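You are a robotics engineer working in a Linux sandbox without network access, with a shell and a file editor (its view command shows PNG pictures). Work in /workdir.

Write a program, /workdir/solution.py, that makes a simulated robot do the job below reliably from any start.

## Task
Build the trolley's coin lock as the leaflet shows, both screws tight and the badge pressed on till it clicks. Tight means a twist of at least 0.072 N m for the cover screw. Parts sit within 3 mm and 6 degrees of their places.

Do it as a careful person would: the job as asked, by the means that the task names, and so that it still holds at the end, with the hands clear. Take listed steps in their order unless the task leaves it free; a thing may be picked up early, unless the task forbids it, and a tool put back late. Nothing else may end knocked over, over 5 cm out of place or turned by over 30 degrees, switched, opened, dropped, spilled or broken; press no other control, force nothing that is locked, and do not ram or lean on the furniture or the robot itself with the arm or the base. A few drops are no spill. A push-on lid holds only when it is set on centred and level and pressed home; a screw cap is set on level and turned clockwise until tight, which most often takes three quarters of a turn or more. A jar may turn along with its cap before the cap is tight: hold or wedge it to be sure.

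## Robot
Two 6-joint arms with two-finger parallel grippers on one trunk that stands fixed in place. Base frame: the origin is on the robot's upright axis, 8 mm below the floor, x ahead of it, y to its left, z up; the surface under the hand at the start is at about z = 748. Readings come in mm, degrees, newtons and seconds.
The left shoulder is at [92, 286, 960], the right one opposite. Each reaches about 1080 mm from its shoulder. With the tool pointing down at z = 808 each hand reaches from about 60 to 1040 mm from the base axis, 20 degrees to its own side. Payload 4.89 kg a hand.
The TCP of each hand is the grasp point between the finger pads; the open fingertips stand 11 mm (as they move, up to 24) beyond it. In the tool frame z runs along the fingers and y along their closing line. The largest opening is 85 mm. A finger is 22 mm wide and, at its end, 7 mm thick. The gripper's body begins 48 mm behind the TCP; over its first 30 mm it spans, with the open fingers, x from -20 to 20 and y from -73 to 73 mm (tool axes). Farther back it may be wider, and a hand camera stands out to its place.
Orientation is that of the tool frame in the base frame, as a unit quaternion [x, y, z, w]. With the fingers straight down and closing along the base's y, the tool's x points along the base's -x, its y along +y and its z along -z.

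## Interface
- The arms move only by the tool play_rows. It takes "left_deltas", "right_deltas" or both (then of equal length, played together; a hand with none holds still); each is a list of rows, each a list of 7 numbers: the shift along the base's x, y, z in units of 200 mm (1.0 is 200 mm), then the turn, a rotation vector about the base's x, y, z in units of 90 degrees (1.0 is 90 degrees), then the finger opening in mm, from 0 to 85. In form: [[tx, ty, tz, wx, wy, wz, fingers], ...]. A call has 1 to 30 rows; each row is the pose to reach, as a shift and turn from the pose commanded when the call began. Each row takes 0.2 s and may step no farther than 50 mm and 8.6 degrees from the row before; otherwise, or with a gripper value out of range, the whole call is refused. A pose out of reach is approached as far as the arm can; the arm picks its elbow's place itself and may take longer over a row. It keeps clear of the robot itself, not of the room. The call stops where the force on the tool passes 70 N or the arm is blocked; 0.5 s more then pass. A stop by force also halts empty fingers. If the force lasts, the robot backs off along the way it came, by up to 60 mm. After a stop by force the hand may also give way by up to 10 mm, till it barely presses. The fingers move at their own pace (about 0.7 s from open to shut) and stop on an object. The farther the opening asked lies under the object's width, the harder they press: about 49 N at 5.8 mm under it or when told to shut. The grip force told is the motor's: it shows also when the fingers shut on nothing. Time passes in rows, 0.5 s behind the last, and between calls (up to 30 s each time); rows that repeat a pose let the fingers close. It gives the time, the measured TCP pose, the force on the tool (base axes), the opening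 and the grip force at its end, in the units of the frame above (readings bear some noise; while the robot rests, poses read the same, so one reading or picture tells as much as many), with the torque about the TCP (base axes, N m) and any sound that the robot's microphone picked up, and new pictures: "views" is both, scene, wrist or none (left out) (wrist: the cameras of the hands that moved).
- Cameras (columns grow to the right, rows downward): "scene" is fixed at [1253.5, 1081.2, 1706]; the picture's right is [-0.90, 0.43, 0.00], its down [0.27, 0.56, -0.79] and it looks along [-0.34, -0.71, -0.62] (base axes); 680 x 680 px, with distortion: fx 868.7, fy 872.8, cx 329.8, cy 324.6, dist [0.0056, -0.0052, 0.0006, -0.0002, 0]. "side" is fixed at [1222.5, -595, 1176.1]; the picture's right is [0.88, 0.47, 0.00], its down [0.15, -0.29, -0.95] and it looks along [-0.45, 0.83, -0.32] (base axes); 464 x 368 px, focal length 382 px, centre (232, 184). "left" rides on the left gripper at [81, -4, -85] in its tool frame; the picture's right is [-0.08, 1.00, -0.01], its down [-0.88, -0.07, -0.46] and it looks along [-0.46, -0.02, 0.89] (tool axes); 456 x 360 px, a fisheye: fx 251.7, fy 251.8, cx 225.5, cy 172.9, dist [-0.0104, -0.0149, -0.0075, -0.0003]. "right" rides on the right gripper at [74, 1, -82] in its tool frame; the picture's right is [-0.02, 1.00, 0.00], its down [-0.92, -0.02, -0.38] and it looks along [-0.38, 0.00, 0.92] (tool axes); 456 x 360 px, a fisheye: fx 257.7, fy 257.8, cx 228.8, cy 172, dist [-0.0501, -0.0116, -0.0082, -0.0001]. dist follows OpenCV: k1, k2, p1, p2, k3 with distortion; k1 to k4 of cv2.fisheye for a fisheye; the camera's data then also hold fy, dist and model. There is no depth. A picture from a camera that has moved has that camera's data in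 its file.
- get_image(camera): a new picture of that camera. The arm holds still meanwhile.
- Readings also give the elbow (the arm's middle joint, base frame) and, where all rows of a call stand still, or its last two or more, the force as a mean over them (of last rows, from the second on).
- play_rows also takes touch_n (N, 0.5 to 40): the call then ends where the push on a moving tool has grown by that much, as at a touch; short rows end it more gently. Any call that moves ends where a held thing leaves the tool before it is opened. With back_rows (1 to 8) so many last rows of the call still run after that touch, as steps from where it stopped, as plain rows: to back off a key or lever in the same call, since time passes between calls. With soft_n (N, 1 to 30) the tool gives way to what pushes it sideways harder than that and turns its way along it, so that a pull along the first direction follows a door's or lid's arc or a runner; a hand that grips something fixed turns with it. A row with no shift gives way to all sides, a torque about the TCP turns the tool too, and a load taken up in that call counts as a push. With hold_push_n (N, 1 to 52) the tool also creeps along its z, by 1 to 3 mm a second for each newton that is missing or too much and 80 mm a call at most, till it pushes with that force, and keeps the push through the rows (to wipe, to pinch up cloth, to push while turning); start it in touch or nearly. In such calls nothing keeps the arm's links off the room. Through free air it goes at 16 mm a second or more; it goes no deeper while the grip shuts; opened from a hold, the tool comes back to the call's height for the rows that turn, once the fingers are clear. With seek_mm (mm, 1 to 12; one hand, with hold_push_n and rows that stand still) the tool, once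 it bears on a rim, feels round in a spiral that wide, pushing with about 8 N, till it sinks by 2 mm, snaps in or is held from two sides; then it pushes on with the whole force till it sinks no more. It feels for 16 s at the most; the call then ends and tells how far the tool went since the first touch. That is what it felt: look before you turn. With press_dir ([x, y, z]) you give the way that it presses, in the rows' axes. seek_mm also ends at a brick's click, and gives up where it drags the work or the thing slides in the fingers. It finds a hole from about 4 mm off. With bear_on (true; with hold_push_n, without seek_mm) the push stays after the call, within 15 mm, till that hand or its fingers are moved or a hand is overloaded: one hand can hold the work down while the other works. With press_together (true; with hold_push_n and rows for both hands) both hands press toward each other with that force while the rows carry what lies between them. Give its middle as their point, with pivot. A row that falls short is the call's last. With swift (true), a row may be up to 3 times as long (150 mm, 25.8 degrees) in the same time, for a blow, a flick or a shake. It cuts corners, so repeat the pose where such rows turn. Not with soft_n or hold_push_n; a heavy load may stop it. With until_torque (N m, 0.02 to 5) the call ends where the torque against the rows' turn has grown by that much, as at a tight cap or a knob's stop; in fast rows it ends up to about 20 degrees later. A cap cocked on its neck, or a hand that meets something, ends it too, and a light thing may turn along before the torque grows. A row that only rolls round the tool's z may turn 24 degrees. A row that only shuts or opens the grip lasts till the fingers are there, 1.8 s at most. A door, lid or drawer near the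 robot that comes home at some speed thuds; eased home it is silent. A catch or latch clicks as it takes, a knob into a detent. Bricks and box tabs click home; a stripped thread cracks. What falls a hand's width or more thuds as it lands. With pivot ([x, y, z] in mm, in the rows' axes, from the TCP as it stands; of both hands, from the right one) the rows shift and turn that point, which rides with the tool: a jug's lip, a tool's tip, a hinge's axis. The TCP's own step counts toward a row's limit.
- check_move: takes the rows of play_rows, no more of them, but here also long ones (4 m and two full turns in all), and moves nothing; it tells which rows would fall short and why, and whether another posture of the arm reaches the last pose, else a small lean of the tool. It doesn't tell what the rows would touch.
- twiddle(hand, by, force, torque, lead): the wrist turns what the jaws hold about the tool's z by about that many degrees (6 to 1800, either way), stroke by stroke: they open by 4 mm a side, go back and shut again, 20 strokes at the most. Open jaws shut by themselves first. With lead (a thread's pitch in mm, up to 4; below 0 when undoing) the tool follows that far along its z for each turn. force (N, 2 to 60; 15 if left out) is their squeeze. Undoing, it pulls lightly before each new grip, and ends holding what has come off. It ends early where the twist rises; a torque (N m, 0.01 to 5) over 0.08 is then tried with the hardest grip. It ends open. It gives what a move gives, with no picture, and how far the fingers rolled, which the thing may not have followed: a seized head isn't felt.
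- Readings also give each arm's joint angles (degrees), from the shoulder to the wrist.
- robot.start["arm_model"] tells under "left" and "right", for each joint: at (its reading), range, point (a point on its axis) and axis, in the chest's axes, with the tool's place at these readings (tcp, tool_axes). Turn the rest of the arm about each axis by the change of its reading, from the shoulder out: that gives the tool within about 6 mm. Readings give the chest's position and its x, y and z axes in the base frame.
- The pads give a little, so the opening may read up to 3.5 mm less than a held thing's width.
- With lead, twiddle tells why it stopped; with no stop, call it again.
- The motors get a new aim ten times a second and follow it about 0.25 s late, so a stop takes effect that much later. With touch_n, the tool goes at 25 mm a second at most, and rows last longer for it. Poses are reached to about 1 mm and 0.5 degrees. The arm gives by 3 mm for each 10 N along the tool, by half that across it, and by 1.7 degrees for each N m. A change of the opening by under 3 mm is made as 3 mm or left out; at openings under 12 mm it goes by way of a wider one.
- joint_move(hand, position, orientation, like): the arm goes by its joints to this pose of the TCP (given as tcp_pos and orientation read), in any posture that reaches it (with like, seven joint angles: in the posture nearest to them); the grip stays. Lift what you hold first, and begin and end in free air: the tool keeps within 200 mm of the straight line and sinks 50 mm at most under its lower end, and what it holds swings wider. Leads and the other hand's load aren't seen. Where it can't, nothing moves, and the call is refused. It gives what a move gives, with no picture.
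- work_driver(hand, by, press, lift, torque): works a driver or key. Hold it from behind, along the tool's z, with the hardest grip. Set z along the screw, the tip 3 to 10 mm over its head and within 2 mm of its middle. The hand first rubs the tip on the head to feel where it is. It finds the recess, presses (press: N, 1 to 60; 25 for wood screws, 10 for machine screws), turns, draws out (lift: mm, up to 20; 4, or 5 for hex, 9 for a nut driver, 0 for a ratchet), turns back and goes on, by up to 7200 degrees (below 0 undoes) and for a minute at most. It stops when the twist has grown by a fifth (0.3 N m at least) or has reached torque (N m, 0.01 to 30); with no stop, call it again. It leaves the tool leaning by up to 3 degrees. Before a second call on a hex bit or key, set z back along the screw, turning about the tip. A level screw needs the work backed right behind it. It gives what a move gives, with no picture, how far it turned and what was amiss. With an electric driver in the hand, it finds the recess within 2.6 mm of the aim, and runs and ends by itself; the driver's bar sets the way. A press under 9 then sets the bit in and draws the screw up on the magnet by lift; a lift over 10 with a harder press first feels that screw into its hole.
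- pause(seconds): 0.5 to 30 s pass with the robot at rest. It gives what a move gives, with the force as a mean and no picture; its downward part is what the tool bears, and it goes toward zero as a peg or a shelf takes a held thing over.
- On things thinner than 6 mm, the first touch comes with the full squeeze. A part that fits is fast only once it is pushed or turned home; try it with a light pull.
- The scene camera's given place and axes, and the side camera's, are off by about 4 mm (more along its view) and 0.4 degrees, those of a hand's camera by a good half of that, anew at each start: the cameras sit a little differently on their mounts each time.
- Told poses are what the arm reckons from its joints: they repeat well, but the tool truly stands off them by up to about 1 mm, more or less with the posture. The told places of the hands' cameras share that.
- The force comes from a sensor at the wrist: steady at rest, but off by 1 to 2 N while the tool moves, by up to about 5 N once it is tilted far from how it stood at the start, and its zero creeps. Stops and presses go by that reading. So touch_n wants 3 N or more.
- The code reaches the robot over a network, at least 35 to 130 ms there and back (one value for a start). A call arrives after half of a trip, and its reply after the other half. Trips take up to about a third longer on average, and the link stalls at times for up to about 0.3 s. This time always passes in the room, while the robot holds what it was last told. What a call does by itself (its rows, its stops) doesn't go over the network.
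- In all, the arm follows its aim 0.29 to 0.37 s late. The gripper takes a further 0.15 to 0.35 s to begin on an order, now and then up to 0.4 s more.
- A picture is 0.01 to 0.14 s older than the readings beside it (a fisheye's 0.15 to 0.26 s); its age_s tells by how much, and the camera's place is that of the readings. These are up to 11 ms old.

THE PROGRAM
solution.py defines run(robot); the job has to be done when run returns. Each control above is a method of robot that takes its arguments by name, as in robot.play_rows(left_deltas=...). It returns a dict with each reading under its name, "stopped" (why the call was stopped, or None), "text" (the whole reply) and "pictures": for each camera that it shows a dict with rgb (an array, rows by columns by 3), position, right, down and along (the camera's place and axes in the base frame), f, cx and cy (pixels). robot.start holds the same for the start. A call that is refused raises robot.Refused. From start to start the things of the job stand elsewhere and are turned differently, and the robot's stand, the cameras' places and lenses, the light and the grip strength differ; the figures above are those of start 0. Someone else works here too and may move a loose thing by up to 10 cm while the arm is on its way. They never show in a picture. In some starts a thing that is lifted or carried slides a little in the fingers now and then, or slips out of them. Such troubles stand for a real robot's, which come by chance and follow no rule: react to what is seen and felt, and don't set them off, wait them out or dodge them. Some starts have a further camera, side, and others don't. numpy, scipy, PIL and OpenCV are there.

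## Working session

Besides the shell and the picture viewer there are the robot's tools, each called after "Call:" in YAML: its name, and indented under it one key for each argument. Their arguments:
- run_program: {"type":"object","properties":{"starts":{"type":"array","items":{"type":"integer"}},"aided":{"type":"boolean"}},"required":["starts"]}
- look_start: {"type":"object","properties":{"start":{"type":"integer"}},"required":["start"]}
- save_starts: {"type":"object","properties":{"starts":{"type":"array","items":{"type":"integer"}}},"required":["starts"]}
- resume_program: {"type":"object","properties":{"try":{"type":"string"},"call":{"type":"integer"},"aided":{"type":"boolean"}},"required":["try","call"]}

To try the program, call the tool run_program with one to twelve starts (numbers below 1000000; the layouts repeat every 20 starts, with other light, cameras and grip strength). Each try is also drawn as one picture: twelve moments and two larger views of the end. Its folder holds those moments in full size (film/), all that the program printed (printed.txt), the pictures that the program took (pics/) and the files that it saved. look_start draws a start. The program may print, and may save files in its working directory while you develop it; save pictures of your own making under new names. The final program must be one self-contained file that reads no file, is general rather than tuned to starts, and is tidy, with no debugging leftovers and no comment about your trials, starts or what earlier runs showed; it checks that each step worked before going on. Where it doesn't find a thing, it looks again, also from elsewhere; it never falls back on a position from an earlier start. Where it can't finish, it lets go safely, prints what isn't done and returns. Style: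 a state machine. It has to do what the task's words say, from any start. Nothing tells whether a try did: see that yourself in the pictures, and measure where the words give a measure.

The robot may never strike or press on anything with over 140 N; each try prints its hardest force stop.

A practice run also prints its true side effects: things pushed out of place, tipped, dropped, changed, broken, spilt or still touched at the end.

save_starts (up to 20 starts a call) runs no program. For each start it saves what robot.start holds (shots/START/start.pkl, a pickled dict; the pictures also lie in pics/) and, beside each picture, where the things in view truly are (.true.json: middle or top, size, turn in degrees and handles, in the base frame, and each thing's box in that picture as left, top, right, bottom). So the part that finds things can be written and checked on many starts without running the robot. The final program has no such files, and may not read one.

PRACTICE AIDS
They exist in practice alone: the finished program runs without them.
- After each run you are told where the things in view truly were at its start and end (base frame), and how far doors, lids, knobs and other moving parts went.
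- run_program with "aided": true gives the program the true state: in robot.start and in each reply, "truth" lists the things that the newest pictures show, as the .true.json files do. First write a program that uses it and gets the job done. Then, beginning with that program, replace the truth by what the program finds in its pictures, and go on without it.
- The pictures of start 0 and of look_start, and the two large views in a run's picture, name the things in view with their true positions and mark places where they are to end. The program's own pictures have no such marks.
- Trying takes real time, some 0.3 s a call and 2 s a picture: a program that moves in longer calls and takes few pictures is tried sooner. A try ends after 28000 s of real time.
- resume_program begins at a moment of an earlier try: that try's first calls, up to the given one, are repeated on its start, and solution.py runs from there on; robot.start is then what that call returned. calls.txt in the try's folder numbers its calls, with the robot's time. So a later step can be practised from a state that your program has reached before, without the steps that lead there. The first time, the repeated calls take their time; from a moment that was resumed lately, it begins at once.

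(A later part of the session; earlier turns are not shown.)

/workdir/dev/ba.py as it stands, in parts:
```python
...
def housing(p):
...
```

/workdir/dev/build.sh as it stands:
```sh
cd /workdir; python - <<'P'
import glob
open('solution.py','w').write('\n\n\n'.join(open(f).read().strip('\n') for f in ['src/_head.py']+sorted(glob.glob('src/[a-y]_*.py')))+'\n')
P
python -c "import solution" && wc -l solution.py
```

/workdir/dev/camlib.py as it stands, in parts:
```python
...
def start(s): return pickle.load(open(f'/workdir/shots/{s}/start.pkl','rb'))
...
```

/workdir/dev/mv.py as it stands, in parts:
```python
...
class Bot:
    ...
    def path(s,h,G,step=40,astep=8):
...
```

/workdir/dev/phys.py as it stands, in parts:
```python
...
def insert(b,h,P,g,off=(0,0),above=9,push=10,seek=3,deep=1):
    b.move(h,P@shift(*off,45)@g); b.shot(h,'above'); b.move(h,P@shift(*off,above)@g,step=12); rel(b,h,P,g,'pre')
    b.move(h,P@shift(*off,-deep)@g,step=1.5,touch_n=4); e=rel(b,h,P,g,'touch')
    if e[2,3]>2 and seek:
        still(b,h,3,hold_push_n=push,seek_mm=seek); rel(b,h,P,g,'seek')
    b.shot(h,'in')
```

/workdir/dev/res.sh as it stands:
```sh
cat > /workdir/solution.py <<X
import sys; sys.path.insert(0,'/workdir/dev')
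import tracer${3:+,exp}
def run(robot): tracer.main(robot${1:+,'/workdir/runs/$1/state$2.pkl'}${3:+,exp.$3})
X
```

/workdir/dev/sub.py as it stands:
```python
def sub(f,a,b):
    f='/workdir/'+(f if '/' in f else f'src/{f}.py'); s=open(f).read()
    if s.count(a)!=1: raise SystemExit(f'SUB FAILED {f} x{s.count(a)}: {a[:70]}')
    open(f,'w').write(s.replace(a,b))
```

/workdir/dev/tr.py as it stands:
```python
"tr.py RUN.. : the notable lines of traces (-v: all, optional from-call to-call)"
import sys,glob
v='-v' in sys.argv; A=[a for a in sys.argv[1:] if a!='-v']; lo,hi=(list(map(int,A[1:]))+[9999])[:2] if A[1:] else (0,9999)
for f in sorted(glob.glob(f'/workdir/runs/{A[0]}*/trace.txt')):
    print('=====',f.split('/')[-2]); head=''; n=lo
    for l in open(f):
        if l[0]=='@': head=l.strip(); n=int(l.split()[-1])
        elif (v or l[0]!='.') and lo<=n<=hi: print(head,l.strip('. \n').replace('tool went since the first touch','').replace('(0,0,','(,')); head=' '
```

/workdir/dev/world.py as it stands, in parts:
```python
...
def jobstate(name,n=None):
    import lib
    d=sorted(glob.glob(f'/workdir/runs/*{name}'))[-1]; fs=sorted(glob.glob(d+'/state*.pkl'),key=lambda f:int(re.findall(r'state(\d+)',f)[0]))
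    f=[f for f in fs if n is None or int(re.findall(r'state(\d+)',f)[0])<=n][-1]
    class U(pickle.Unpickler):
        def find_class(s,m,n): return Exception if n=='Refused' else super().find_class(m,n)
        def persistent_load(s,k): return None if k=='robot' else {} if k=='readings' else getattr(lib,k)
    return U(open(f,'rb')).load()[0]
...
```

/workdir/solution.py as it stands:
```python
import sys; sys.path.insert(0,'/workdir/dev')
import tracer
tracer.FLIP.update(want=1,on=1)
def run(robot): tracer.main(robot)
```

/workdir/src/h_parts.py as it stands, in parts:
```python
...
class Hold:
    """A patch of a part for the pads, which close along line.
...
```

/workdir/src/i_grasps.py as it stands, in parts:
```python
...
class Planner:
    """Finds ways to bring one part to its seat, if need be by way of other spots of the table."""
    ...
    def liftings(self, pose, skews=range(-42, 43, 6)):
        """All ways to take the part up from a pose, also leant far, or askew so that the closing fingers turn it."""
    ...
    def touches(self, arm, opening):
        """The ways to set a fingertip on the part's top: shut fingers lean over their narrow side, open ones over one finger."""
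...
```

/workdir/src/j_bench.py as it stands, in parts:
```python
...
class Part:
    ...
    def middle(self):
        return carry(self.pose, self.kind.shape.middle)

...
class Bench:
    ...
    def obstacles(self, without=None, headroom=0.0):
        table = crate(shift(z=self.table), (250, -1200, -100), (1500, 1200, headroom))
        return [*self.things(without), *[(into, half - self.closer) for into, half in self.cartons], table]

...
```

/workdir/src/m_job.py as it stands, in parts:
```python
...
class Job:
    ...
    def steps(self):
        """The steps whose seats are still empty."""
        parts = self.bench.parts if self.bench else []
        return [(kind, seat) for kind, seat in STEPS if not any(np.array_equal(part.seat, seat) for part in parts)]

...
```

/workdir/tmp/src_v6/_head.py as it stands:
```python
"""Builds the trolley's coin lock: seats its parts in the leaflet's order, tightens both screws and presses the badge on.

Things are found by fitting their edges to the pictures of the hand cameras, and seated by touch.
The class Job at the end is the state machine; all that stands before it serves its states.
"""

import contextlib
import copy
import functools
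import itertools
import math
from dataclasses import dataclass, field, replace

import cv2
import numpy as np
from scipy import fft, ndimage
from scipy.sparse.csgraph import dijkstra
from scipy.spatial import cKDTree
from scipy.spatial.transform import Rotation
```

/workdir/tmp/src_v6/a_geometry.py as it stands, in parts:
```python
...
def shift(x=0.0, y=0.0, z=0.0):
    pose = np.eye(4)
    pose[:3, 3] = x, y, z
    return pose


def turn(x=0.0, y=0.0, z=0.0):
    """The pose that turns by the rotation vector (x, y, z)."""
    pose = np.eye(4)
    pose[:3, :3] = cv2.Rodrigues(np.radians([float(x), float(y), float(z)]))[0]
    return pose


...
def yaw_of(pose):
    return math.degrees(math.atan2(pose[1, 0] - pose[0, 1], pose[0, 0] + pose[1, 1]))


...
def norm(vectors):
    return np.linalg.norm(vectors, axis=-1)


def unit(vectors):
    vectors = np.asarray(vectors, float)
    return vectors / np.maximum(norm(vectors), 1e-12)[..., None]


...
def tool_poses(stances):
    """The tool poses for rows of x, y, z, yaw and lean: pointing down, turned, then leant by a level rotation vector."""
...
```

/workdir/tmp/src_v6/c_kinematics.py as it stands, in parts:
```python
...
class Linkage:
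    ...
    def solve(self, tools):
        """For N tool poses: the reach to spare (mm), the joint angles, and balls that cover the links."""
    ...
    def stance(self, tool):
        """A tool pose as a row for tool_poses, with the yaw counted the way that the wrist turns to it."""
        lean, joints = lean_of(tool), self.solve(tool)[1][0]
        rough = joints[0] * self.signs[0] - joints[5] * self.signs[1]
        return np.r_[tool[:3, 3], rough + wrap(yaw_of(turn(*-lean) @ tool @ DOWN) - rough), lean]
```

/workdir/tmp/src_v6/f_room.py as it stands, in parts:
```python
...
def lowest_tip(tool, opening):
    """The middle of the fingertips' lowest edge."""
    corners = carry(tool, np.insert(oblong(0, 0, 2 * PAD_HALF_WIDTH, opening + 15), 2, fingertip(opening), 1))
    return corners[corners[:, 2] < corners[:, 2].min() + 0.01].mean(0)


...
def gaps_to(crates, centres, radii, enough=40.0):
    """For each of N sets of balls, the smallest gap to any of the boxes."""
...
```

Call:
run_program:
  starts: [167,170,174,184]
  aided: true

```text
start 167: the program ran to its end; ended at 1096 s after 499 calls; force stops 0; side effects: none; picture: runs/046_start167/film.png
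truly, at the start (base frame, mm): coin drawer middle [726.0, -244.0, 738.0], turned 89.0 degrees; locking slide middle [799.0, -302.0, 738.0], turned 92.0 degrees; chain anchor middle [950.0, -333.0, 738.0], turned 67.0 degrees; pawl buffer middle [896.0, 143.0, 741.0], turned 85.0 degrees; pawl middle [817.0, -179.0, 736.0], turned 98.0 degrees; pawl buffer middle [899.0, 188.0, 741.0], turned 85.0 degrees; pawl middle [748.0, -191.0, 736.0], turned 109.0 degrees; guide plate middle [754.0, -377.0, 735.0], turned 75.0 degrees; lock cover middle [731.0, 169.0, 744.0], turned 77.0 degrees; cover screw middle [888.0, 53.0, 750.0], turned 85.0 degrees; cover screw middle [892.0, 98.0, 750.0], turned 85.0 degrees; coin badge middle [1021.0, 196.0, 736.0], turned 95.0 degrees; electric cross screwdriver middle [757.0, 272.0, 889.0], turned 85.0 degrees; way bar (green end pushed in: it drives in; red: o middle [761.0, 272.0, 839.0], slid to 5.0 (shut -5.0, open 5.0); cross screwdriver middle [761.0, 357.0, 831.0], turned 85.0 degrees; leaflet middle [521.0, -91.0, 866.0], turned 85.0 degrees
truly, at the end (base frame, mm): coin drawer middle [813.0, -51.0, 793.0], turned 85.0 degrees; locking slide middle [757.0, -47.0, 793.0], turned 86.0 degrees; chain anchor middle [714.0, -43.0, 793.0], turned 86.0 degrees; pawl buffer middle [744.0, -67.0, 793.0], turned 145.0 degrees; pawl middle [757.0, -34.0, 796.0], turned 86.0 degrees; pawl buffer middle [747.0, -24.0, 793.0], turned 160.0 degrees; guide plate middle [755.0, -47.0, 806.0], turned 86.0 degrees; lock cover middle [770.0, -47.0, 804.0], turned 85.0 degrees; cover screw middle [785.0, -69.0, 802.0], turned -133.0 degrees; cover screw middle [788.0, -29.0, 802.0], turned -49.0 degrees; coin badge middle [744.0, -45.0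, 821.0], turned 85.0 degrees; stock carton middle [448.0, -551.0, 784.0], turned 90.0 degrees; stock carton middle [569.0, 485.0, 769.0], turned 60.0 degrees; electric cross screwdriver middle [759.0, 273.0, 889.0], turned 86.0 degrees; cross screwdriver middle [761.0, 357.0, 831.0], turned 85.0 degrees; way bar (green end pushed in: it drives in; red: o middle [762.0, 272.0, 839.0], slid to 5.0 (shut -5.0, open 5.0)
truly, parts that move: way bar (green end pushed in: it drives in; red: o slides from -5 (shut) to 5 (open) mm: 5 at the start, 5 to 5 on the way, 5 at the end; electric cross screwdriver shaft turns from 0 (shut) to 360 (open) degrees: 0 at the start, -3933.3 to 0 on the way, -3933.3 at the end

start 170: the program ran to its end; ended at 1093 s after 479 calls; force stops 0; side effects: none; picture: runs/046_start170/film.png
truly, at the start (base frame, mm): coin drawer middle [877.0, -229.0, 747.0], turned 61.0 degrees; locking slide middle [982.0, -229.0, 747.0], turned 51.0 degrees; chain anchor middle [808.0, -374.0, 747.0], turned 71.0 degrees; pawl buffer middle [903.0, 128.0, 750.0], turned 83.0 degrees; pawl middle [780.0, -239.0, 745.0], turned 89.0 degrees; pawl buffer middle [908.0, 173.0, 750.0], turned 83.0 degrees; pawl middle [784.0, -301.0, 745.0], turned 91.0 degrees; guide plate middle [953.0, 275.0, 744.0], turned 91.0 degrees; lock cover middle [687.0, 157.0, 753.0], turned 93.0 degrees; cover screw middle [892.0, 39.0, 759.0], turned 83.0 degrees; cover screw middle [897.0, 84.0, 759.0], turned 83.0 degrees; coin badge middle [724.0, -423.0, 745.0], turned 8.0 degrees; electric cross screwdriver middle [769.0, 262.0, 898.0], turned 83.0 degrees; way bar (green end pushed in: it drives in; red: o middle [773.0, 262.0, 848.0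], slid to 5.0 (shut -5.0, open 5.0); cross screwdriver middle [776.0, 347.0, 840.0], turned 83.0 degrees; electric cross screwdriver shaft middle [768.0, 263.0, 794.0], turned to 0.0 degrees (shut 0.0, open 360.0)
truly, at the end (base frame, mm): coin drawer middle [813.0, -62.0, 802.0], turned 85.0 degrees; locking slide middle [758.0, -56.0, 802.0], turned -97.0 degrees; chain anchor middle [714.0, -51.0, 802.0], turned 83.0 degrees; pawl middle [754.0, -68.0, 805.0], turned 83.0 degrees; pawl middle [758.0, -43.0, 805.0], turned 83.0 degrees; guide plate middle [756.0, -56.0, 815.0], turned 83.0 degrees; lock cover middle [770.0, -58.0, 813.0], turned 83.0 degrees; cover screw middle [785.0, -79.0, 811.0], turned -148.0 degrees; cover screw middle [789.0, -40.0, 811.0], turned -33.0 degrees; coin badge middle [744.0, -54.0, 829.0], turned 83.0 degrees; stock carton middle [488.0, -496.0, 794.0], turned 72.0 degrees; stock carton middle [611.0, 476.0, 779.0], turned 91.0 degrees; electric cross screwdriver middle [771.0, 265.0, 898.0], turned 83.0 degrees; cross screwdriver middle [776.0, 347.0, 840.0], turned 83.0 degrees
truly, parts that move: way bar (green end pushed in: it drives in; red: o slides from -5 (shut) to 5 (open) mm: 5 at the start, 5 to 5 on the way, 5 at the end; electric cross screwdriver shaft turns from 0 (shut) to 360 (open) degrees: 0 at the start, -3845 to 0 on the way, -3845 at the end
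Trouble: the chain anchor wasn't gripped

start 174: the program ran to its end; ended at 1333 s after 577 calls; force stops 0; side effects: none; picture: runs/046_start174/film.png
truly, at the start (base frame, mm): coin drawer middle [778.0, -83.0, 750.0], turned 92.0 degrees; locking slide middle [889.0, 65.0, 750.0], turned -119.0 degrees; chain anchor middle [1012.0, -121.0, 750.0], turned 132.0 degrees; pawl buffer middle [839.0, 348.0, 754.0], turned 98.0 degrees; pawl middle [801.0, -25.0, 748.0], turned -119.0 degrees; pawl buffer middle [833.0, 392.0, 754.0], turned 98.0 degrees; pawl middle [889.0, 2.0, 748.0], turned 76.0 degrees; guide plate middle [820.0, -172.0, 748.0], turned 101.0 degrees; lock cover middle [654.0, 318.0, 756.0], turned 75.0 degrees; cover screw middle [852.0, 259.0, 762.0], turned 98.0 degrees; cover screw middle [846.0, 303.0, 762.0], turned 98.0 degrees; coin badge middle [778.0, 391.0, 748.0], turned 90.0 degrees; electric cross screwdriver middle [675.0, 443.0, 902.0], turned 98.0 degrees; way bar (green end pushed in: it drives in; red: o middle [680.0, 443.0, 851.0], slid to 5.0 (shut -5.0, open 5.0); cross screwdriver middle [660.0, 526.0, 844.0], turned 98.0 degrees; electric cross screwdriver shaft middle [674.0, 442.0, 798.0], turned to 0.0 degrees (shut 0.0, open 360.0)
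truly, at the end (base frame, mm): coin drawer middle [803.0, 140.0, 805.0], turned 99.0 degrees; locking slide middle [748.0, 132.0, 805.0], turned 98.0 degrees; chain anchor middle [704.0, 126.0, 805.0], turned 98.0 degrees; pawl buffer middle [732.0, 151.0, 806.0], turned 174.0 degrees; pawl middle [744.0, 144.0, 808.0], turned 98.0 degrees; pawl buffer middle [739.0, 109.0, 806.0], turned 174.0 degrees; pawl middle [748.0, 120.0, 808.0], turned 97.0 degrees; guide plate middle [746.0, 132.0, 818.0], turned 98.0 degrees; lock cover middle [759.0, 134.0, 816.0], turned 98.0 degrees; cover screw middle [773.0, 156.0, 814.0], turned -4.0 degrees; cover screw middle [779.0, 117.0, 814.0], turned 23.0 degrees; coin badge middle [733.0, 131.0, 833.0], turned 98.0 degrees; electric cross screwdriver middle [675.0, 443.0, 902.0], turned 98.0 degrees; cross screwdriver middle [660.0, 526.0, 844.0], turned 98.0 degrees; way bar (green end pushed in: it drives in; red: o middle [680.0, 443.0, 851.0], slid to 5.0 (shut -5.0, open 5.0); stock carton middle [588.0, -386.0, 799.0], turned 134.0 degrees
truly, parts that move: way bar (green end pushed in: it drives in; red: o slides from -5 (shut) to 5 (open) mm: 5 at the start, 5 to 5 on the way, 5 at the end; electric cross screwdriver shaft turns from 0 (shut) to 360 (open) degrees: 0 at the start, -3853.6 to 0 on the way, -3853.6 at the end
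Trouble: what the left hand held slipped out
Trouble: the cover screw didn't go in

start 184: the program ran to its end; ended at 1746 s after 719 calls; force stops 0; side effects: none; picture: runs/046_start184/film.png
truly, at the start (base frame, mm): coin drawer middle [767.0, -278.0, 743.0], turned 69.0 degrees; locking slide middle [824.0, -218.0, 743.0], turned 88.0 degrees; chain anchor middle [866.0, -396.0, 743.0], turned 113.0 degrees; pawl buffer middle [922.0, 145.0, 747.0], turned 84.0 degrees; pawl middle [770.0, -235.0, 741.0], turned 71.0 degrees; pawl buffer middle [927.0, 189.0, 747.0], turned 84.0 degrees; pawl middle [889.0, -172.0, 741.0], turned 114.0 degrees; guide plate middle [862.0, -300.0, 741.0], turned 130.0 degrees; lock cover middle [747.0, 190.0, 749.0], turned 51.0 degrees; cover screw middle [912.0, 55.0, 755.0], turned 84.0 degrees; cover screw middle [917.0, 100.0, 755.0], turned 84.0 degrees; coin badge middle [1022.0, 232.0, 741.0], turned 85.0 degrees; leaflet middle [584.0, -163.0, 862.0], turned 85.0 degrees; electric cross screwdriver middle [787.0, 278.0, 895.0], turned 84.0 degrees; way bar (green end pushed in: it drives in; red: o middle [792.0, 277.0, 844.0], slid to 5.0 (shut -5.0, open 5.0); stock carton middle [500.0, -533.0, 791.0], turned 82.0 degrees
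truly, at the end (base frame, mm): coin drawer middle [767.0, -278.0, 743.0], turned 69.0 degrees; locking slide middle [824.0, -218.0, 743.0], turned 88.0 degrees; chain anchor middle [1085.0, -168.0, 743.0], turned -70.0 degrees; pawl buffer middle [922.0, 145.0, 747.0], turned 84.0 degrees; pawl middle [770.0, -235.0, 741.0], turned 71.0 degrees; pawl buffer middle [927.0, 189.0, 747.0], turned 84.0 degrees; pawl middle [889.0, -172.0, 741.0], turned 114.0 degrees; guide plate middle [862.0, -300.0, 741.0], turned 130.0 degrees; lock cover middle [747.0, 190.0, 749.0], turned 51.0 degrees; cover screw middle [912.0, 55.0, 755.0], turned 84.0 degrees; cover screw middle [917.0, 100.0, 755.0], turned 84.0 degrees; coin badge middle [1022.0, 232.0, 741.0], turned 85.0 degrees; stock carton middle [500.0, -533.0, 791.0], turned 82.0 degrees; stock carton middle [582.0, 483.0, 779.0], turned 99.0 degrees; electric cross screwdriver middle [787.0, 278.0, 895.0], turned 84.0 degrees; cross screwdriver middle [795.0, 363.0, 837.0], turned 84.0 degrees
truly, parts that move: way bar (green end pushed in: it drives in; red: o slides from -5 (shut) to 5 (open) mm: 5 at the start, 5 to 5 on the way, 5 at the end; electric cross screwdriver shaft turns from 0 (shut) to 360 (open) degrees: 0 at the start, 0 to 0 on the way, 0 at the end
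Trouble: what the right hand held slipped out
Trouble: what the right hand held slipped out
Trouble: there is no way to take the chain anchor
Trouble: there is no way to take the chain anchor
Trouble: there is no way to take the chain anchor
Trouble: there is no way to take the chain anchor
Trouble: there is no way to take the chain anchor
Trouble: there is no way to take the chain anchor
Trouble: the chain anchor wasn't found
Trouble: the chain anchor wasn't found
Trouble: the chain anchor wasn't found
Not done: seat the chain anchor, seat the locking slide, seat the pawl buffer, seat the pawl buffer, seat the pawl, seat the pawl, seat the guide plate, seat the coin drawer, seat the lock cover, seat the cover screw, seat the cover screw, seat the coin badge, tighten a cover screw, tighten a cover screw, press the badge on
```

```bash
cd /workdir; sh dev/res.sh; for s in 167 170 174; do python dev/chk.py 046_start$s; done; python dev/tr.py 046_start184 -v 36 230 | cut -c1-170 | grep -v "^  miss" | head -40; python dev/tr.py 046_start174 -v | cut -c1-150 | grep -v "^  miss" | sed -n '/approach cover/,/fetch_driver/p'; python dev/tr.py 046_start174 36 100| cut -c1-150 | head
```

```text
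046_start167 | coin badge 2.6 y-0 t0
046_start170 | coin badge 2.7 y-0 t0
046_start174 | ok
===== 046_start184
@approach anchor 38 take right cost 0 [ 878 -390  766 -157    0    0] (0, 0, 11.5) w 16.1/16 F 50.0 closer 0
@seat anchor 50 > heard: thud
  > stopped in row 9 (right hand): the held thing left the tool
  SLID 52 (-3.1,-24.4,89.1) tilt 0 13
  TROUBLE what the right hand held slipped out
@seek_part anchor 52 rummage [19, 20, 21] 0.38@[ 829 -187  741]/13 0.26@[ 830 -186  743]/90 0.17@[ 817 -191  754]/94 true(-1.0,-0.3,0.4)y-0t13
  rummage [22, 23, 24] 0.57@[ 829 -187  741]/12 0.24@[ 830 -187  743]/89 0.15@[ 818 -191  754]/88 true(-1.0,-0.4,0)y0t13
  rummage [25, 26, 27] 0.28@[ 829 -187  742]/9 0.19@[ 830 -186  743]/88 0.15@[ 830 -188  744]/90 true(-1.3,-0.4,-0.7)y-0t13
  rummage [28, 29, 30] 0.51@[ 829 -187  741]/13 0.24@[ 830 -187  743]/89 0.19@[ 818 -191  754]/91 true(-1.0,-0.4,0.1)y-1t13
@recheck anchor 76 #32 housing 0.71 (0.6,-0.1,0.8)
@approach anchor 80 take right cost 26 [ 830 -186  762  111    0    0] (-12, 0, 7.5) w 36.3/36 F 56.5 closer 0
@set_down anchor 90 > stopped in row 5 (right hand): the held thing left the tool
  SLID 91 (8.6,-193.6,59.6) tilt 9 0
  TROUBLE what the right hand held slipped out
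@seek_part anchor 91 rummage [35, 36, 37] 0.00@[ 876 -299  754]/90 0.00@[736 -34 798]/0 0.00@[ 862 -310  754]/90 true(209.5,130.8,-10.9)y82t0
  rummage [38, 39, 40] 0.00@[ 870 -303  754]/90 0.00@[ 865 -307  754]/91 0.00@[735 -36 798]/0 true(215.4,135.1,-11.0)y-19t0
  rummage [41, 42, 43] 0.01@[ 818 -142  742]/86 0.01@[739 -41 798]/0 0.00@[ 793 -153  753]/5 true(267.5,-25.6,1.0)y-27t0
  rummage [44, 45, 46] 0.59@[1085 -167  743]/0 0.41@[1085 -167  744]/89 0.14@[1062 -176  744]/91 true(-0.3,-1.0,-0.2)y-0t0
  rummage [47, 48, 49] 0.62@[1085 -167  743]/1 0.32@[1085 -169  744]/91 0.18@[1073 -172  754]/88 true(-0.2,-0.8,-0.1)y-1t0
@recheck anchor 121 #51 housing 0.72 (0,0.6,0.5)
@plan anchor 125 TROUBLE there is no way to take the chain anchor
@seek_part anchor 125 rummage [52, 53, 54] 0.58@[1085 -167  743]/1 0.34@[1085 -168  744]/90 0.16@[1062 -176  744]/91 true(-0.2,-1.0,-0.1)y-0t0
  rummage [55, 56, 57] 0.63@[1085 -167  743]/0 0.33@[1085 -169  744]/90 0.16@[1073 -172  755]/88 true(-0.2,-0.7,-0.5)y-0t0
  rummage [58, 59, 60] 0.48@[1085 -167  744]/1 0.33@[1085 -167  744]/91 0.16@[1076 -171  755]/89 true(-0.1,-1.0,-0.7)y-1t0
  rummage [61, 62, 63] 0.62@[1085 -167  743]/1 0.34@[1085 -168  744]/91 0.16@[1073 -171  755]/92 true(-0.2,-1.0,0)y-1t0
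@recheck anchor 149 #65 housing 0.72 (0.2,0.2,-0.5)
@plan anchor 153 TROUBLE there is no way to take the chain anchor
@seek_part anchor 153 rummage [66, 67, 68] 0.62@[1085 -167  743]/1 0.40@[1085 -166  744]/90 0.26@[1075 -170  754]/89 true(-0.2,-0.9,-0.2)y-0t0
  rummage [69, 70, 71] 0.64@[1085 -167  743]/1 0.34@[1086 -168  744]/91 0.18@[1073 -172  754]/92 true(-0.3,-0.9,0)y-0t0
  rummage [72, 73, 74] 0.56@[1085 -167  744]/1 0.35@[1085 -167  744]/91 0.18@[1076 -171  755]/89 true(-0.2,-0.9,-0.6)y-1t0
  rummage [75, 76, 77] 0.61@[1085 -167  744]/1 0.31@[1085 -169  744]/90 0.19@[1074 -171  754]/88 true(-0.2,-0.8,-0.9)y-0t0
  rummage [78, 79, 80] 0.40@[1085 -167  743]/1 0.30@[1085 -167  744]/88 0.13@[1062 -176  744]/92 true(-0.1,-0.8,-0.3)y-0t0
  rummage [81, 82, 83] 0.63@[1085 -167  743]/0 0.33@[1085 -169  744]/91 0.14@[1073 -172  754]/89 true(-0.2,-0.9,0.2)y-0t0
@recheck anchor 189 #85 housing 0.70 (0,-0.1,-0.1)
@plan anchor 193 TROUBLE there is no way to take the chain anchor
@seek_part anchor 193 rummage [86, 87, 88] 0.59@[1085 -167  743]/1 0.34@[1086 -168  744]/90 0.16@[1062 -175  743]/91 true(-0.3,-0.9,-0.4)y-0t0
  rummage [89, 90, 91] 0.62@[1085 -167  743]/1 0.33@[1085 -169  744]/91 0.17@[1073 -171  754]/88 true(-0.1,-1.0,0.1)y-0t0
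  rummage [92, 93, 94] 0.54@[1085 -167  744]/0 0.40@[1086 -168  744]/91 0.19@[1076 -171  755]/89 true(-0.2,-1.1,-0.7)y-1t0
  rummage [95, 96, 97] 0.62@[1085 -167  743]/1 0.32@[1085 -169  744]/91 0.14@[1062 -176  744]/90 true(-0.2,-0.7,0)y-1t0
@approach cover 380 #96 housing 0.69 (-0.1,-0.5,-0.1)
  take left cost 11 [654 318 768 -15   0   0] (0, 0, 17) w 58.1/58 F 66.8 closer 0
@seat cover 393 #99 load 0.62  (0.4,0,0)(0.2,0.2,-0.3) true(0.3,0.3,-0.4)y-0t0
  #99 housing 0.65 (-1.2,0,0)
  lower (0.6,0.6,-0.1) F (1.0,-0.3,0.5)
@inspect cover 399 #101 housing 0.37 (,0)
  #101 sits True 0.75 (,0) true(0.6,0.1,-0.7)y-0t0
  #101 housing 0.75 (0.8,0.2,-0.1)
@approach screw 402 take left cost 0 [852 259 797   8   0   0] (0, 0, 31.5) w 9.4/8.7 F 40.5 closer 0
@seat screw 412 #104 load 0.59  (0.1,-0.1,0)(0.2,-1.8,0) true(0.9,-0.4,-0.9)y-0t0
  #104 housing 0.76 (0.1,-0.2,-0.2)
  lower (-0.8,0,0) F (0.6,-0.9,0.8)
@inspect screw 418 #106 housing 0.80 (-0.1,0,-0.1)
  #106 sits True 0.60 0.61 (,0) true(-0.2,-0.1,-0.5)y-0t0
@approach screw 421 take left cost 0 [846 303 797   8   0   0] (0, 0, 31.5) w 9.4/8.7 F 42.3 closer 0
@seat screw 431 > stopped in row 8 (left hand): the held thing left the tool
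  SLID 432 (-16.7,9.9,58.7) tilt 0 85
  TROUBLE what the left hand held slipped out
@seek_part screw 432 rummage [109, 110, 111] 0.56@[797 135 831]/88 0.09@[694 218 760]/86 0.09@[695 177 749]/93 true(0,-0.1,-0.5)y-4t85
  rummage [112, 113, 114] 0.56@[797 136 831]/85 0.26@[748 165 823]/3 0.18@[750  51 772]/8 true(0.3,-0.6,-0.7)y-2t85
  rummage [115, 116, 117] 0.60@[797 135 830]/79 0.33@[780 105 820]/2 0.23@[782 236 760]/1 true(0.3,-0.4,-0.5)y0t85
  rummage [118, 119, 120] 0.59@[797 136 831]/81 0.33@[752 165 824]/1 0.24@[799 124 819]/0 true(0.4,-0.6,-1.4)y2t85
@approach screw 456 take right cost 66 [798 110 852  95  54   5] (0, 0, 31.5) w 9.4/8.7 F 36.2 closer 0
@seat screw 467 #123 load 0.70  (-0.2,0,0)(0,-0.3,0) true(-0.9,0.4,-0.5)y5t1
  #123 housing 0.85 (-0.6,1.2,0.3)
  lower (0.3,-0.5,20.0) F (-1.1,0.5,0.6)
  lower (0.9,-0.8,20.0) F (-1.4,0.7,0.2)
  lower (0.2,-0.7,19.8) F (-0.6,0.7,0.4)
  lower (-0.6,0.4,20.0) F (-0.9,0.6,0.1)
  lower (-0.4,0.4,19.9) F (-0.9,0.3,0.5)
  lower (-0.3,0.1,20.0) F (-0.6,0.6,0.1)
  lower (-0.2,0.2,20.1) F (-1.0,0.5,0.7)
  TROUBLE the cover screw didn't go in
@seat screw 492 #124 load 0.51  (-0.1,0.1,0)(,0) true(-0.6,0,-0.3)y5t1
  #124 housing 0.86 (0.2,0.1,0.1)
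  lower (-0.8,-0.1,19.8) F (-1.0,0.8,0.6)
  lower (-0.8,0.5,20.0) F (-0.7,0.5,0.3)
  lower (-0.1,0,19.9) F (-0.5,0,0.1)
  lower (-0.2,0.1,19.8) F (-1.1,0.9,0.7)
  lower (-0.4,0,-0.8) F (-1.0,0.5,0.7)
@inspect screw 511 #126 housing 0.87 (0,0.3,-0.1)
  #126 sits True 0.64 (,0) true(0.5,-1.1,-0.9)y-57t0
@fetch_driver badge 514 take left cost 0 [675 442 934   9   0   0] (0, 0, 185) w 45.6/45 F 67.5 closer 0
===== 046_start174
@approach slide 84 take left cost 123 [887  65 769 -29  -3  -5] (0, 0, 9) w 10.1/10 F 43.3 closer 0
```

```bash
cd /workdir && cat > tmp/far.py <<'P'
import sys; sys.path.insert(0,'/workdir/dev')
from world import *
import time
J=jobstate('046_start184',125); B=J.bench; p=J.part; arms=J.hands.arms; seat=B.housing@J.steps[0][1]
print([round(norm(a.linkage.base[:2]-p.middle[:2])) for a in arms],yaw_of(p.pose))
B.closer=12; allc=B.obstacles(p); names=['leaflet','stand','block','handdriver','strip1','strip2']
for drop in (None,'leaflet','cartons','all'):
    P=Planner(arms,B,p)
    if drop=='leaflet': P.crates=P.crates[1:]
    if drop=='cartons': P.crates=P.crates[:-3]+P.crates[-1:]
    if drop=='all': P.crates=P.crates[-1:]
    L=P.liftings(P.pose); T=[w for a in arms for o in(0,85) for w in P.touches(a,o)]
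    print(drop,len(L),[(w.arm.hand,round(w.cost),w.arm.linkage.stance(w.start@w.grasp).round()) for w in L[:2]],len(T),[(w.arm.hand,w.opening,w.arm.linkage.stance(w.start@w.grasp).round()) for w in T[:1]])
a=arms[1]; out=unit(p.middle[:2]-a.linkage.base[:2]); best=[]
for az in range(-60,61,10):
    d=turn(z=az)[:2,:2]@out
    for lean in range(20,91,5):
        T=tool_poses([0,0,0,math.degrees(math.atan2(d[1],d[0]))+180,lean*d[1],-lean*d[0]])[0]; T=shift(*(p.middle-[0,0,5])-lowest_tip(T,30))@T
        sp,_,c,r=a.linkage.solve(T); g=[gaps_to([k],c,r+LINK_MARGIN)[0] for k in allc]; best.append((min(sp[0]-4,min(g)),az,lean,round(sp[0]),round(min(g)),int(np.argmin(g)),len(allc)))
print(*sorted(best)[-6:],sep='\n')
P
python tmp/far.py; cat tmp/rd.py
```

```text
[1181, 1056] -159.47181646229632
None 0 [] 0 []
leaflet 122 [('right', 47, array([1067., -174.,  764., -159.,   15.,  -39.])), ('right', 47, array([1067., -174.,  764.,   21.,   15.,  -39.]))] 93 [('right', 0, array([1067., -173.,  777.,   20.,   14.,  -38.]))]
cartons 0 [] 0 []
all 131 [('right', 47, array([1067., -174.,  764., -159.,   15.,  -39.])), ('right', 47, array([1067., -174.,  764.,   21.,   15.,  -39.]))] 96 [('right', 0, array([1067., -173.,  777.,   20.,   14.,  -38.]))]
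(np.float64(-26.35703980820655), 20, 35, -11, -26, 0, 47)
(np.float64(-25.176327972616285), 40, 45, -15, -25, 0, 47)
(np.float64(-24.404204985048885), 20, 40, 0, -24, 0, 47)
(np.float64(-23.297138814741764), 30, 40, -9, -23, 0, 47)
(np.float64(-20.344933381630334), 40, 50, -10, -20, 0, 47)
(np.float64(-18.816128147495107), 30, 45, -8, -19, 0, 47)
import sys,os; sys.path.insert(0,'/workdir/dev')
from cache import *
def case(i):
    rng=np.random.default_rng(i); B,arms=getbench(40+i%20); k=int(rng.integers(12))
    for kind,seat in STEPS[:k]: p=B.loose(kind)[0]; p.pose,p.seat=B.housing@seat,seat
    kind,seat=STEPS[k]; p=B.loose(kind)[0]; rests=[r for r in kind.rests[kind is COVER_SCREW:] if not 30<tilt_of(r)<70]; rest=rests[rng.integers(len(rests))]; p.known=True
    while True:
        u=rng.random()**2; at=p.middle*u+B.housing[:3,3]*(1-u); xy=at[:2]+rng.normal(0,50,2)
        T=level(*xy,B.table,rng.uniform(0,360))@shift(*-carry(rest,kind.shape.middle)[:2])@rest
        if gaps_to(B.things(p),carry(T,kind.shape.points)[None],0)[0]>0.5: break
    p.pose=T; return B,arms,p,seat
if __name__=='__main__':
  ids=eval(os.environ.get('IDS','range(60)')); n=[]; T0=time.time()
  for i in list(ids)[int(sys.argv[1])::2]:
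    B,arms,p,seat=case(i); t=time.time(); at=carry(inverse(B.housing),p.middle)[:2].round().astype(int); ti=tilt_of(p.pose)
    c=chain(B,arms,p,seat,8); n.append(len(c))
    if c[-1] is None or len(c)>4 or os.environ.get('V'): print(i,p.kind.name.split()[-1],at,f't{ti:.0f}',','.join(('d' if w.drags else '')+desc(w) if w else 'NONE' for w in c),f'{time.time()-t:.0f}s',flush=True)
  print(np.bincount(n),time.time()-T0)
```

```bash
cd /workdir && python - <<'P'
import sys; sys.path.insert(0,'dev')
from sub import sub
sub('h_parts','''    [Hold((0, 0, 9), ACROSS, 16), Hold((-12, 0, 7.5), LENGTHWISE, 36, cost=15), Hold((-24, 0, 7.5), ACROSS, 12.7, cost=40),
     Hold((0, 0, 7.5), ENDWISE, 15)], ups=(LEFT, BACK))''','''    [Hold((0, 0, 9), ACROSS, 16), Hold((-12, 0, 7.5), LENGTHWISE, 36, cost=30, squeeze=3),
     Hold((-24, 0, 7.5), ACROSS, 12.7, cost=40), Hold((0, 0, 7.5), ENDWISE, 15)], ups=(LEFT, BACK))''')
P
sh dev/build.sh; awk 'length>125{print FNR": "$0}' solution.py; awk 'length>120' solution.py | wc -l; cat tmp/sol_drop.py
```

```text
2245 solution.py
471:         return np.maximum(shape.printed[self.index, None], resemblance(shape, sample(self.view.rgb, line + 2 * inward[:, None])))
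794:         for rise, back, yaw, lean in itertools.product((0, 30, 70, 130, 200, 300), (-50, 0, 35, 100, 220), ends[:, 3], (1, 0)):
1163:     """A way to carry or drag a part from start to goal, which may be its seat. grasp is the tool's pose in the part's frame."""
1250:                 for arm, hold, flip, lean in itertools.product(self.arms, holds, (0, 180), leans) if hold.suits(self.rest, lean)]
1330:             onward = {id(way.start): way.cost for way in reversed(pickings(favourites, [way.goal for way in ways], self.crates))}
1339:         """The ways to set a fingertip on the part's top: shut fingers lean over their narrow side, open ones over one finger."""
1500:     board = best_of([(pose, agreement(views, carry(pose, face[:, 120:280:2])) * (0.5 + support)) for pose, support in boards],
1681:         found = [self.refit(part, frame @ place, views) for frame, places in ((self.strip, STRIP_HOLES), (self.housing, STEPS))
1891:         """Lowers the load onto a pin or into an opening that begins at some height; where it misses, it tries round about."""
2032:         """The likeliest pose of the lost part near a spot, with its merit, which is less where it has been sought in vain."""
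2042:         patches = [(np.r_[part.middle[:2], bench.table], 60), *[(carry(bench.housing, spot), size) for spot, size in PATCHES]]
35
import sys; sys.path.insert(0,'/workdir/dev')
import tracer
tracer.DROP=dict(anchor=.2,slide=.3,buffer=.25,pawl=.3,plate=.5,drawer=.6,cover=.7,screw=.6,badge=.9)
def run(robot): tracer.main(robot)
```

```bash
cd /workdir && awk 'length>120 && length<=125{print FILENAME": "$0}' src/*.py | sed 's#src/##'
```

```text
_head.py: """Builds the trolley's coin lock: seats its parts in the leaflet's order, tightens both screws and presses the badge on.
a_geometry.py:     """The tool poses for rows of x, y, z, yaw and lean: pointing down, turned, then leant by a level rotation vector."""
a_geometry.py:     poses[:, :3, :3] = (Rotation.from_rotvec(leans, degrees=True) * Rotation.from_rotvec(yaws, degrees=True)).as_matrix()
b_shapes.py:     def __init__(self, prisms, marks=(), tint=(0.03, 0.06), vivid=False, rotund=False, bevel=0.0, spacing=1.5, cell=0.25):
b_shapes.py:         self.faces, self.smooth, self.printed, self.outward = faces[self.edge], smooth[keep], printed[keep], outward[keep]
c_kinematics.py:         bars = [(first + 0.5 * elbow, first + elbow, 10, 76), (first + elbow - 24 * side, first + elbow + 24 * side, 2, 64),
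d_view.py:         outer, inner = (self.view.project(carry(pose, self.points + side * shape.outward[self.index])) for side in (1, -1))
d_vsearch.py:                 edges, weights = edges + doubled * (weight * (xx + yy) / (np.abs(doubled) + 1e-6)), weights + weight * shown
d_vsearch.py:         peaks = sorted(zip(*np.nonzero((best == ndimage.maximum_filter(best, 7)) & (best > 0.1))), key=lambda at: -best[at])
d_vsearch.py:                 turned = [nudged(pose, (0, 0, 0, 0, 0, yaw), shape.middle) for yaw in np.arange(0, yaws[1] - yaws[0], 90)]
e_things.py:         (-44, 0, 12.8, 16.8), (-12, 0, 36.8, 10.8), (33, 0, 36.8, 18.8), (-24, 21.2, 8.6, 8.6), (-24, -21.2, 8.6, 8.6))])
f_room.py:         costs = (np.degrees(np.arccos(np.clip(-turns[:, 2] @ ray, -1, 1))) + 60 * (stretch - 1) + np.maximum(0, 10 - gaps)
f_room.py:                  + 0.3 * np.abs(stances[:, 3] - liked[3]) + 0.6 * norm(stances[:, 4:] - liked[4:]) + 120 * hidden.mean(1))
g_arm.py:     """How a hand's camera has to be turned about its TCP for all its views to agree on a thing's pose, and the support."""
h_parts.py:         return inverse(rest) @ level(*point, math.degrees(math.atan2(-x, y)) + flip) @ turn(y=lean) @ DOWN @ inverse(on_pad)
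i_grasps.py:             if way.hold.suits(poses[0], 0) and lean < WIDE_LEANS.stop and not bars_itself(self.kind.shape, poses[0], way):
i_grasps.py:                 ways = [replace(way, cost=way.cost + cost, opening=opening) for way in self.all_grasps if way.hold is hold]
j_bench.py: STRIP_HOLES = [(kind, shift(0, 45 * k, 3)) for k, kind in enumerate([COVER_SCREW, COVER_SCREW, PAWL_BUFFER, PAWL_BUFFER])]
j_bench.py:     strokes = [[[(side * x, y, SLIDE.high[2]) for y in (-1.5, 0, 1.5)] for x in np.linspace(3, 13, 21)] for side in SIDES]
j_bench.py:         """Fits the housing, or the cover on it, anew, so that it is known as the looking arm reckons places just now."""
j_bench.py:             pose = max(pose, pose @ shift(z=SLIDE.high[2]) @ DOWN, key=lambda either: marks_shown(either, views, blinds))
j_bench.py:             guesses = [nudged(goal, move) for move in moves + [(0, 0, 0, 0, 0, k * part.yaw_spread) for k in range(-5, 6)]]
k_hands.py:         if not max(1.2, way.hold.width - 5) < arm.width < way.opening - PICK_PLAY + 2.5 or arm.reading("finger_force") < 5:
m_job.py:         """Looks for a lost part, first where it last was and then ever farther off, and closely at whatever may be it."""
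```

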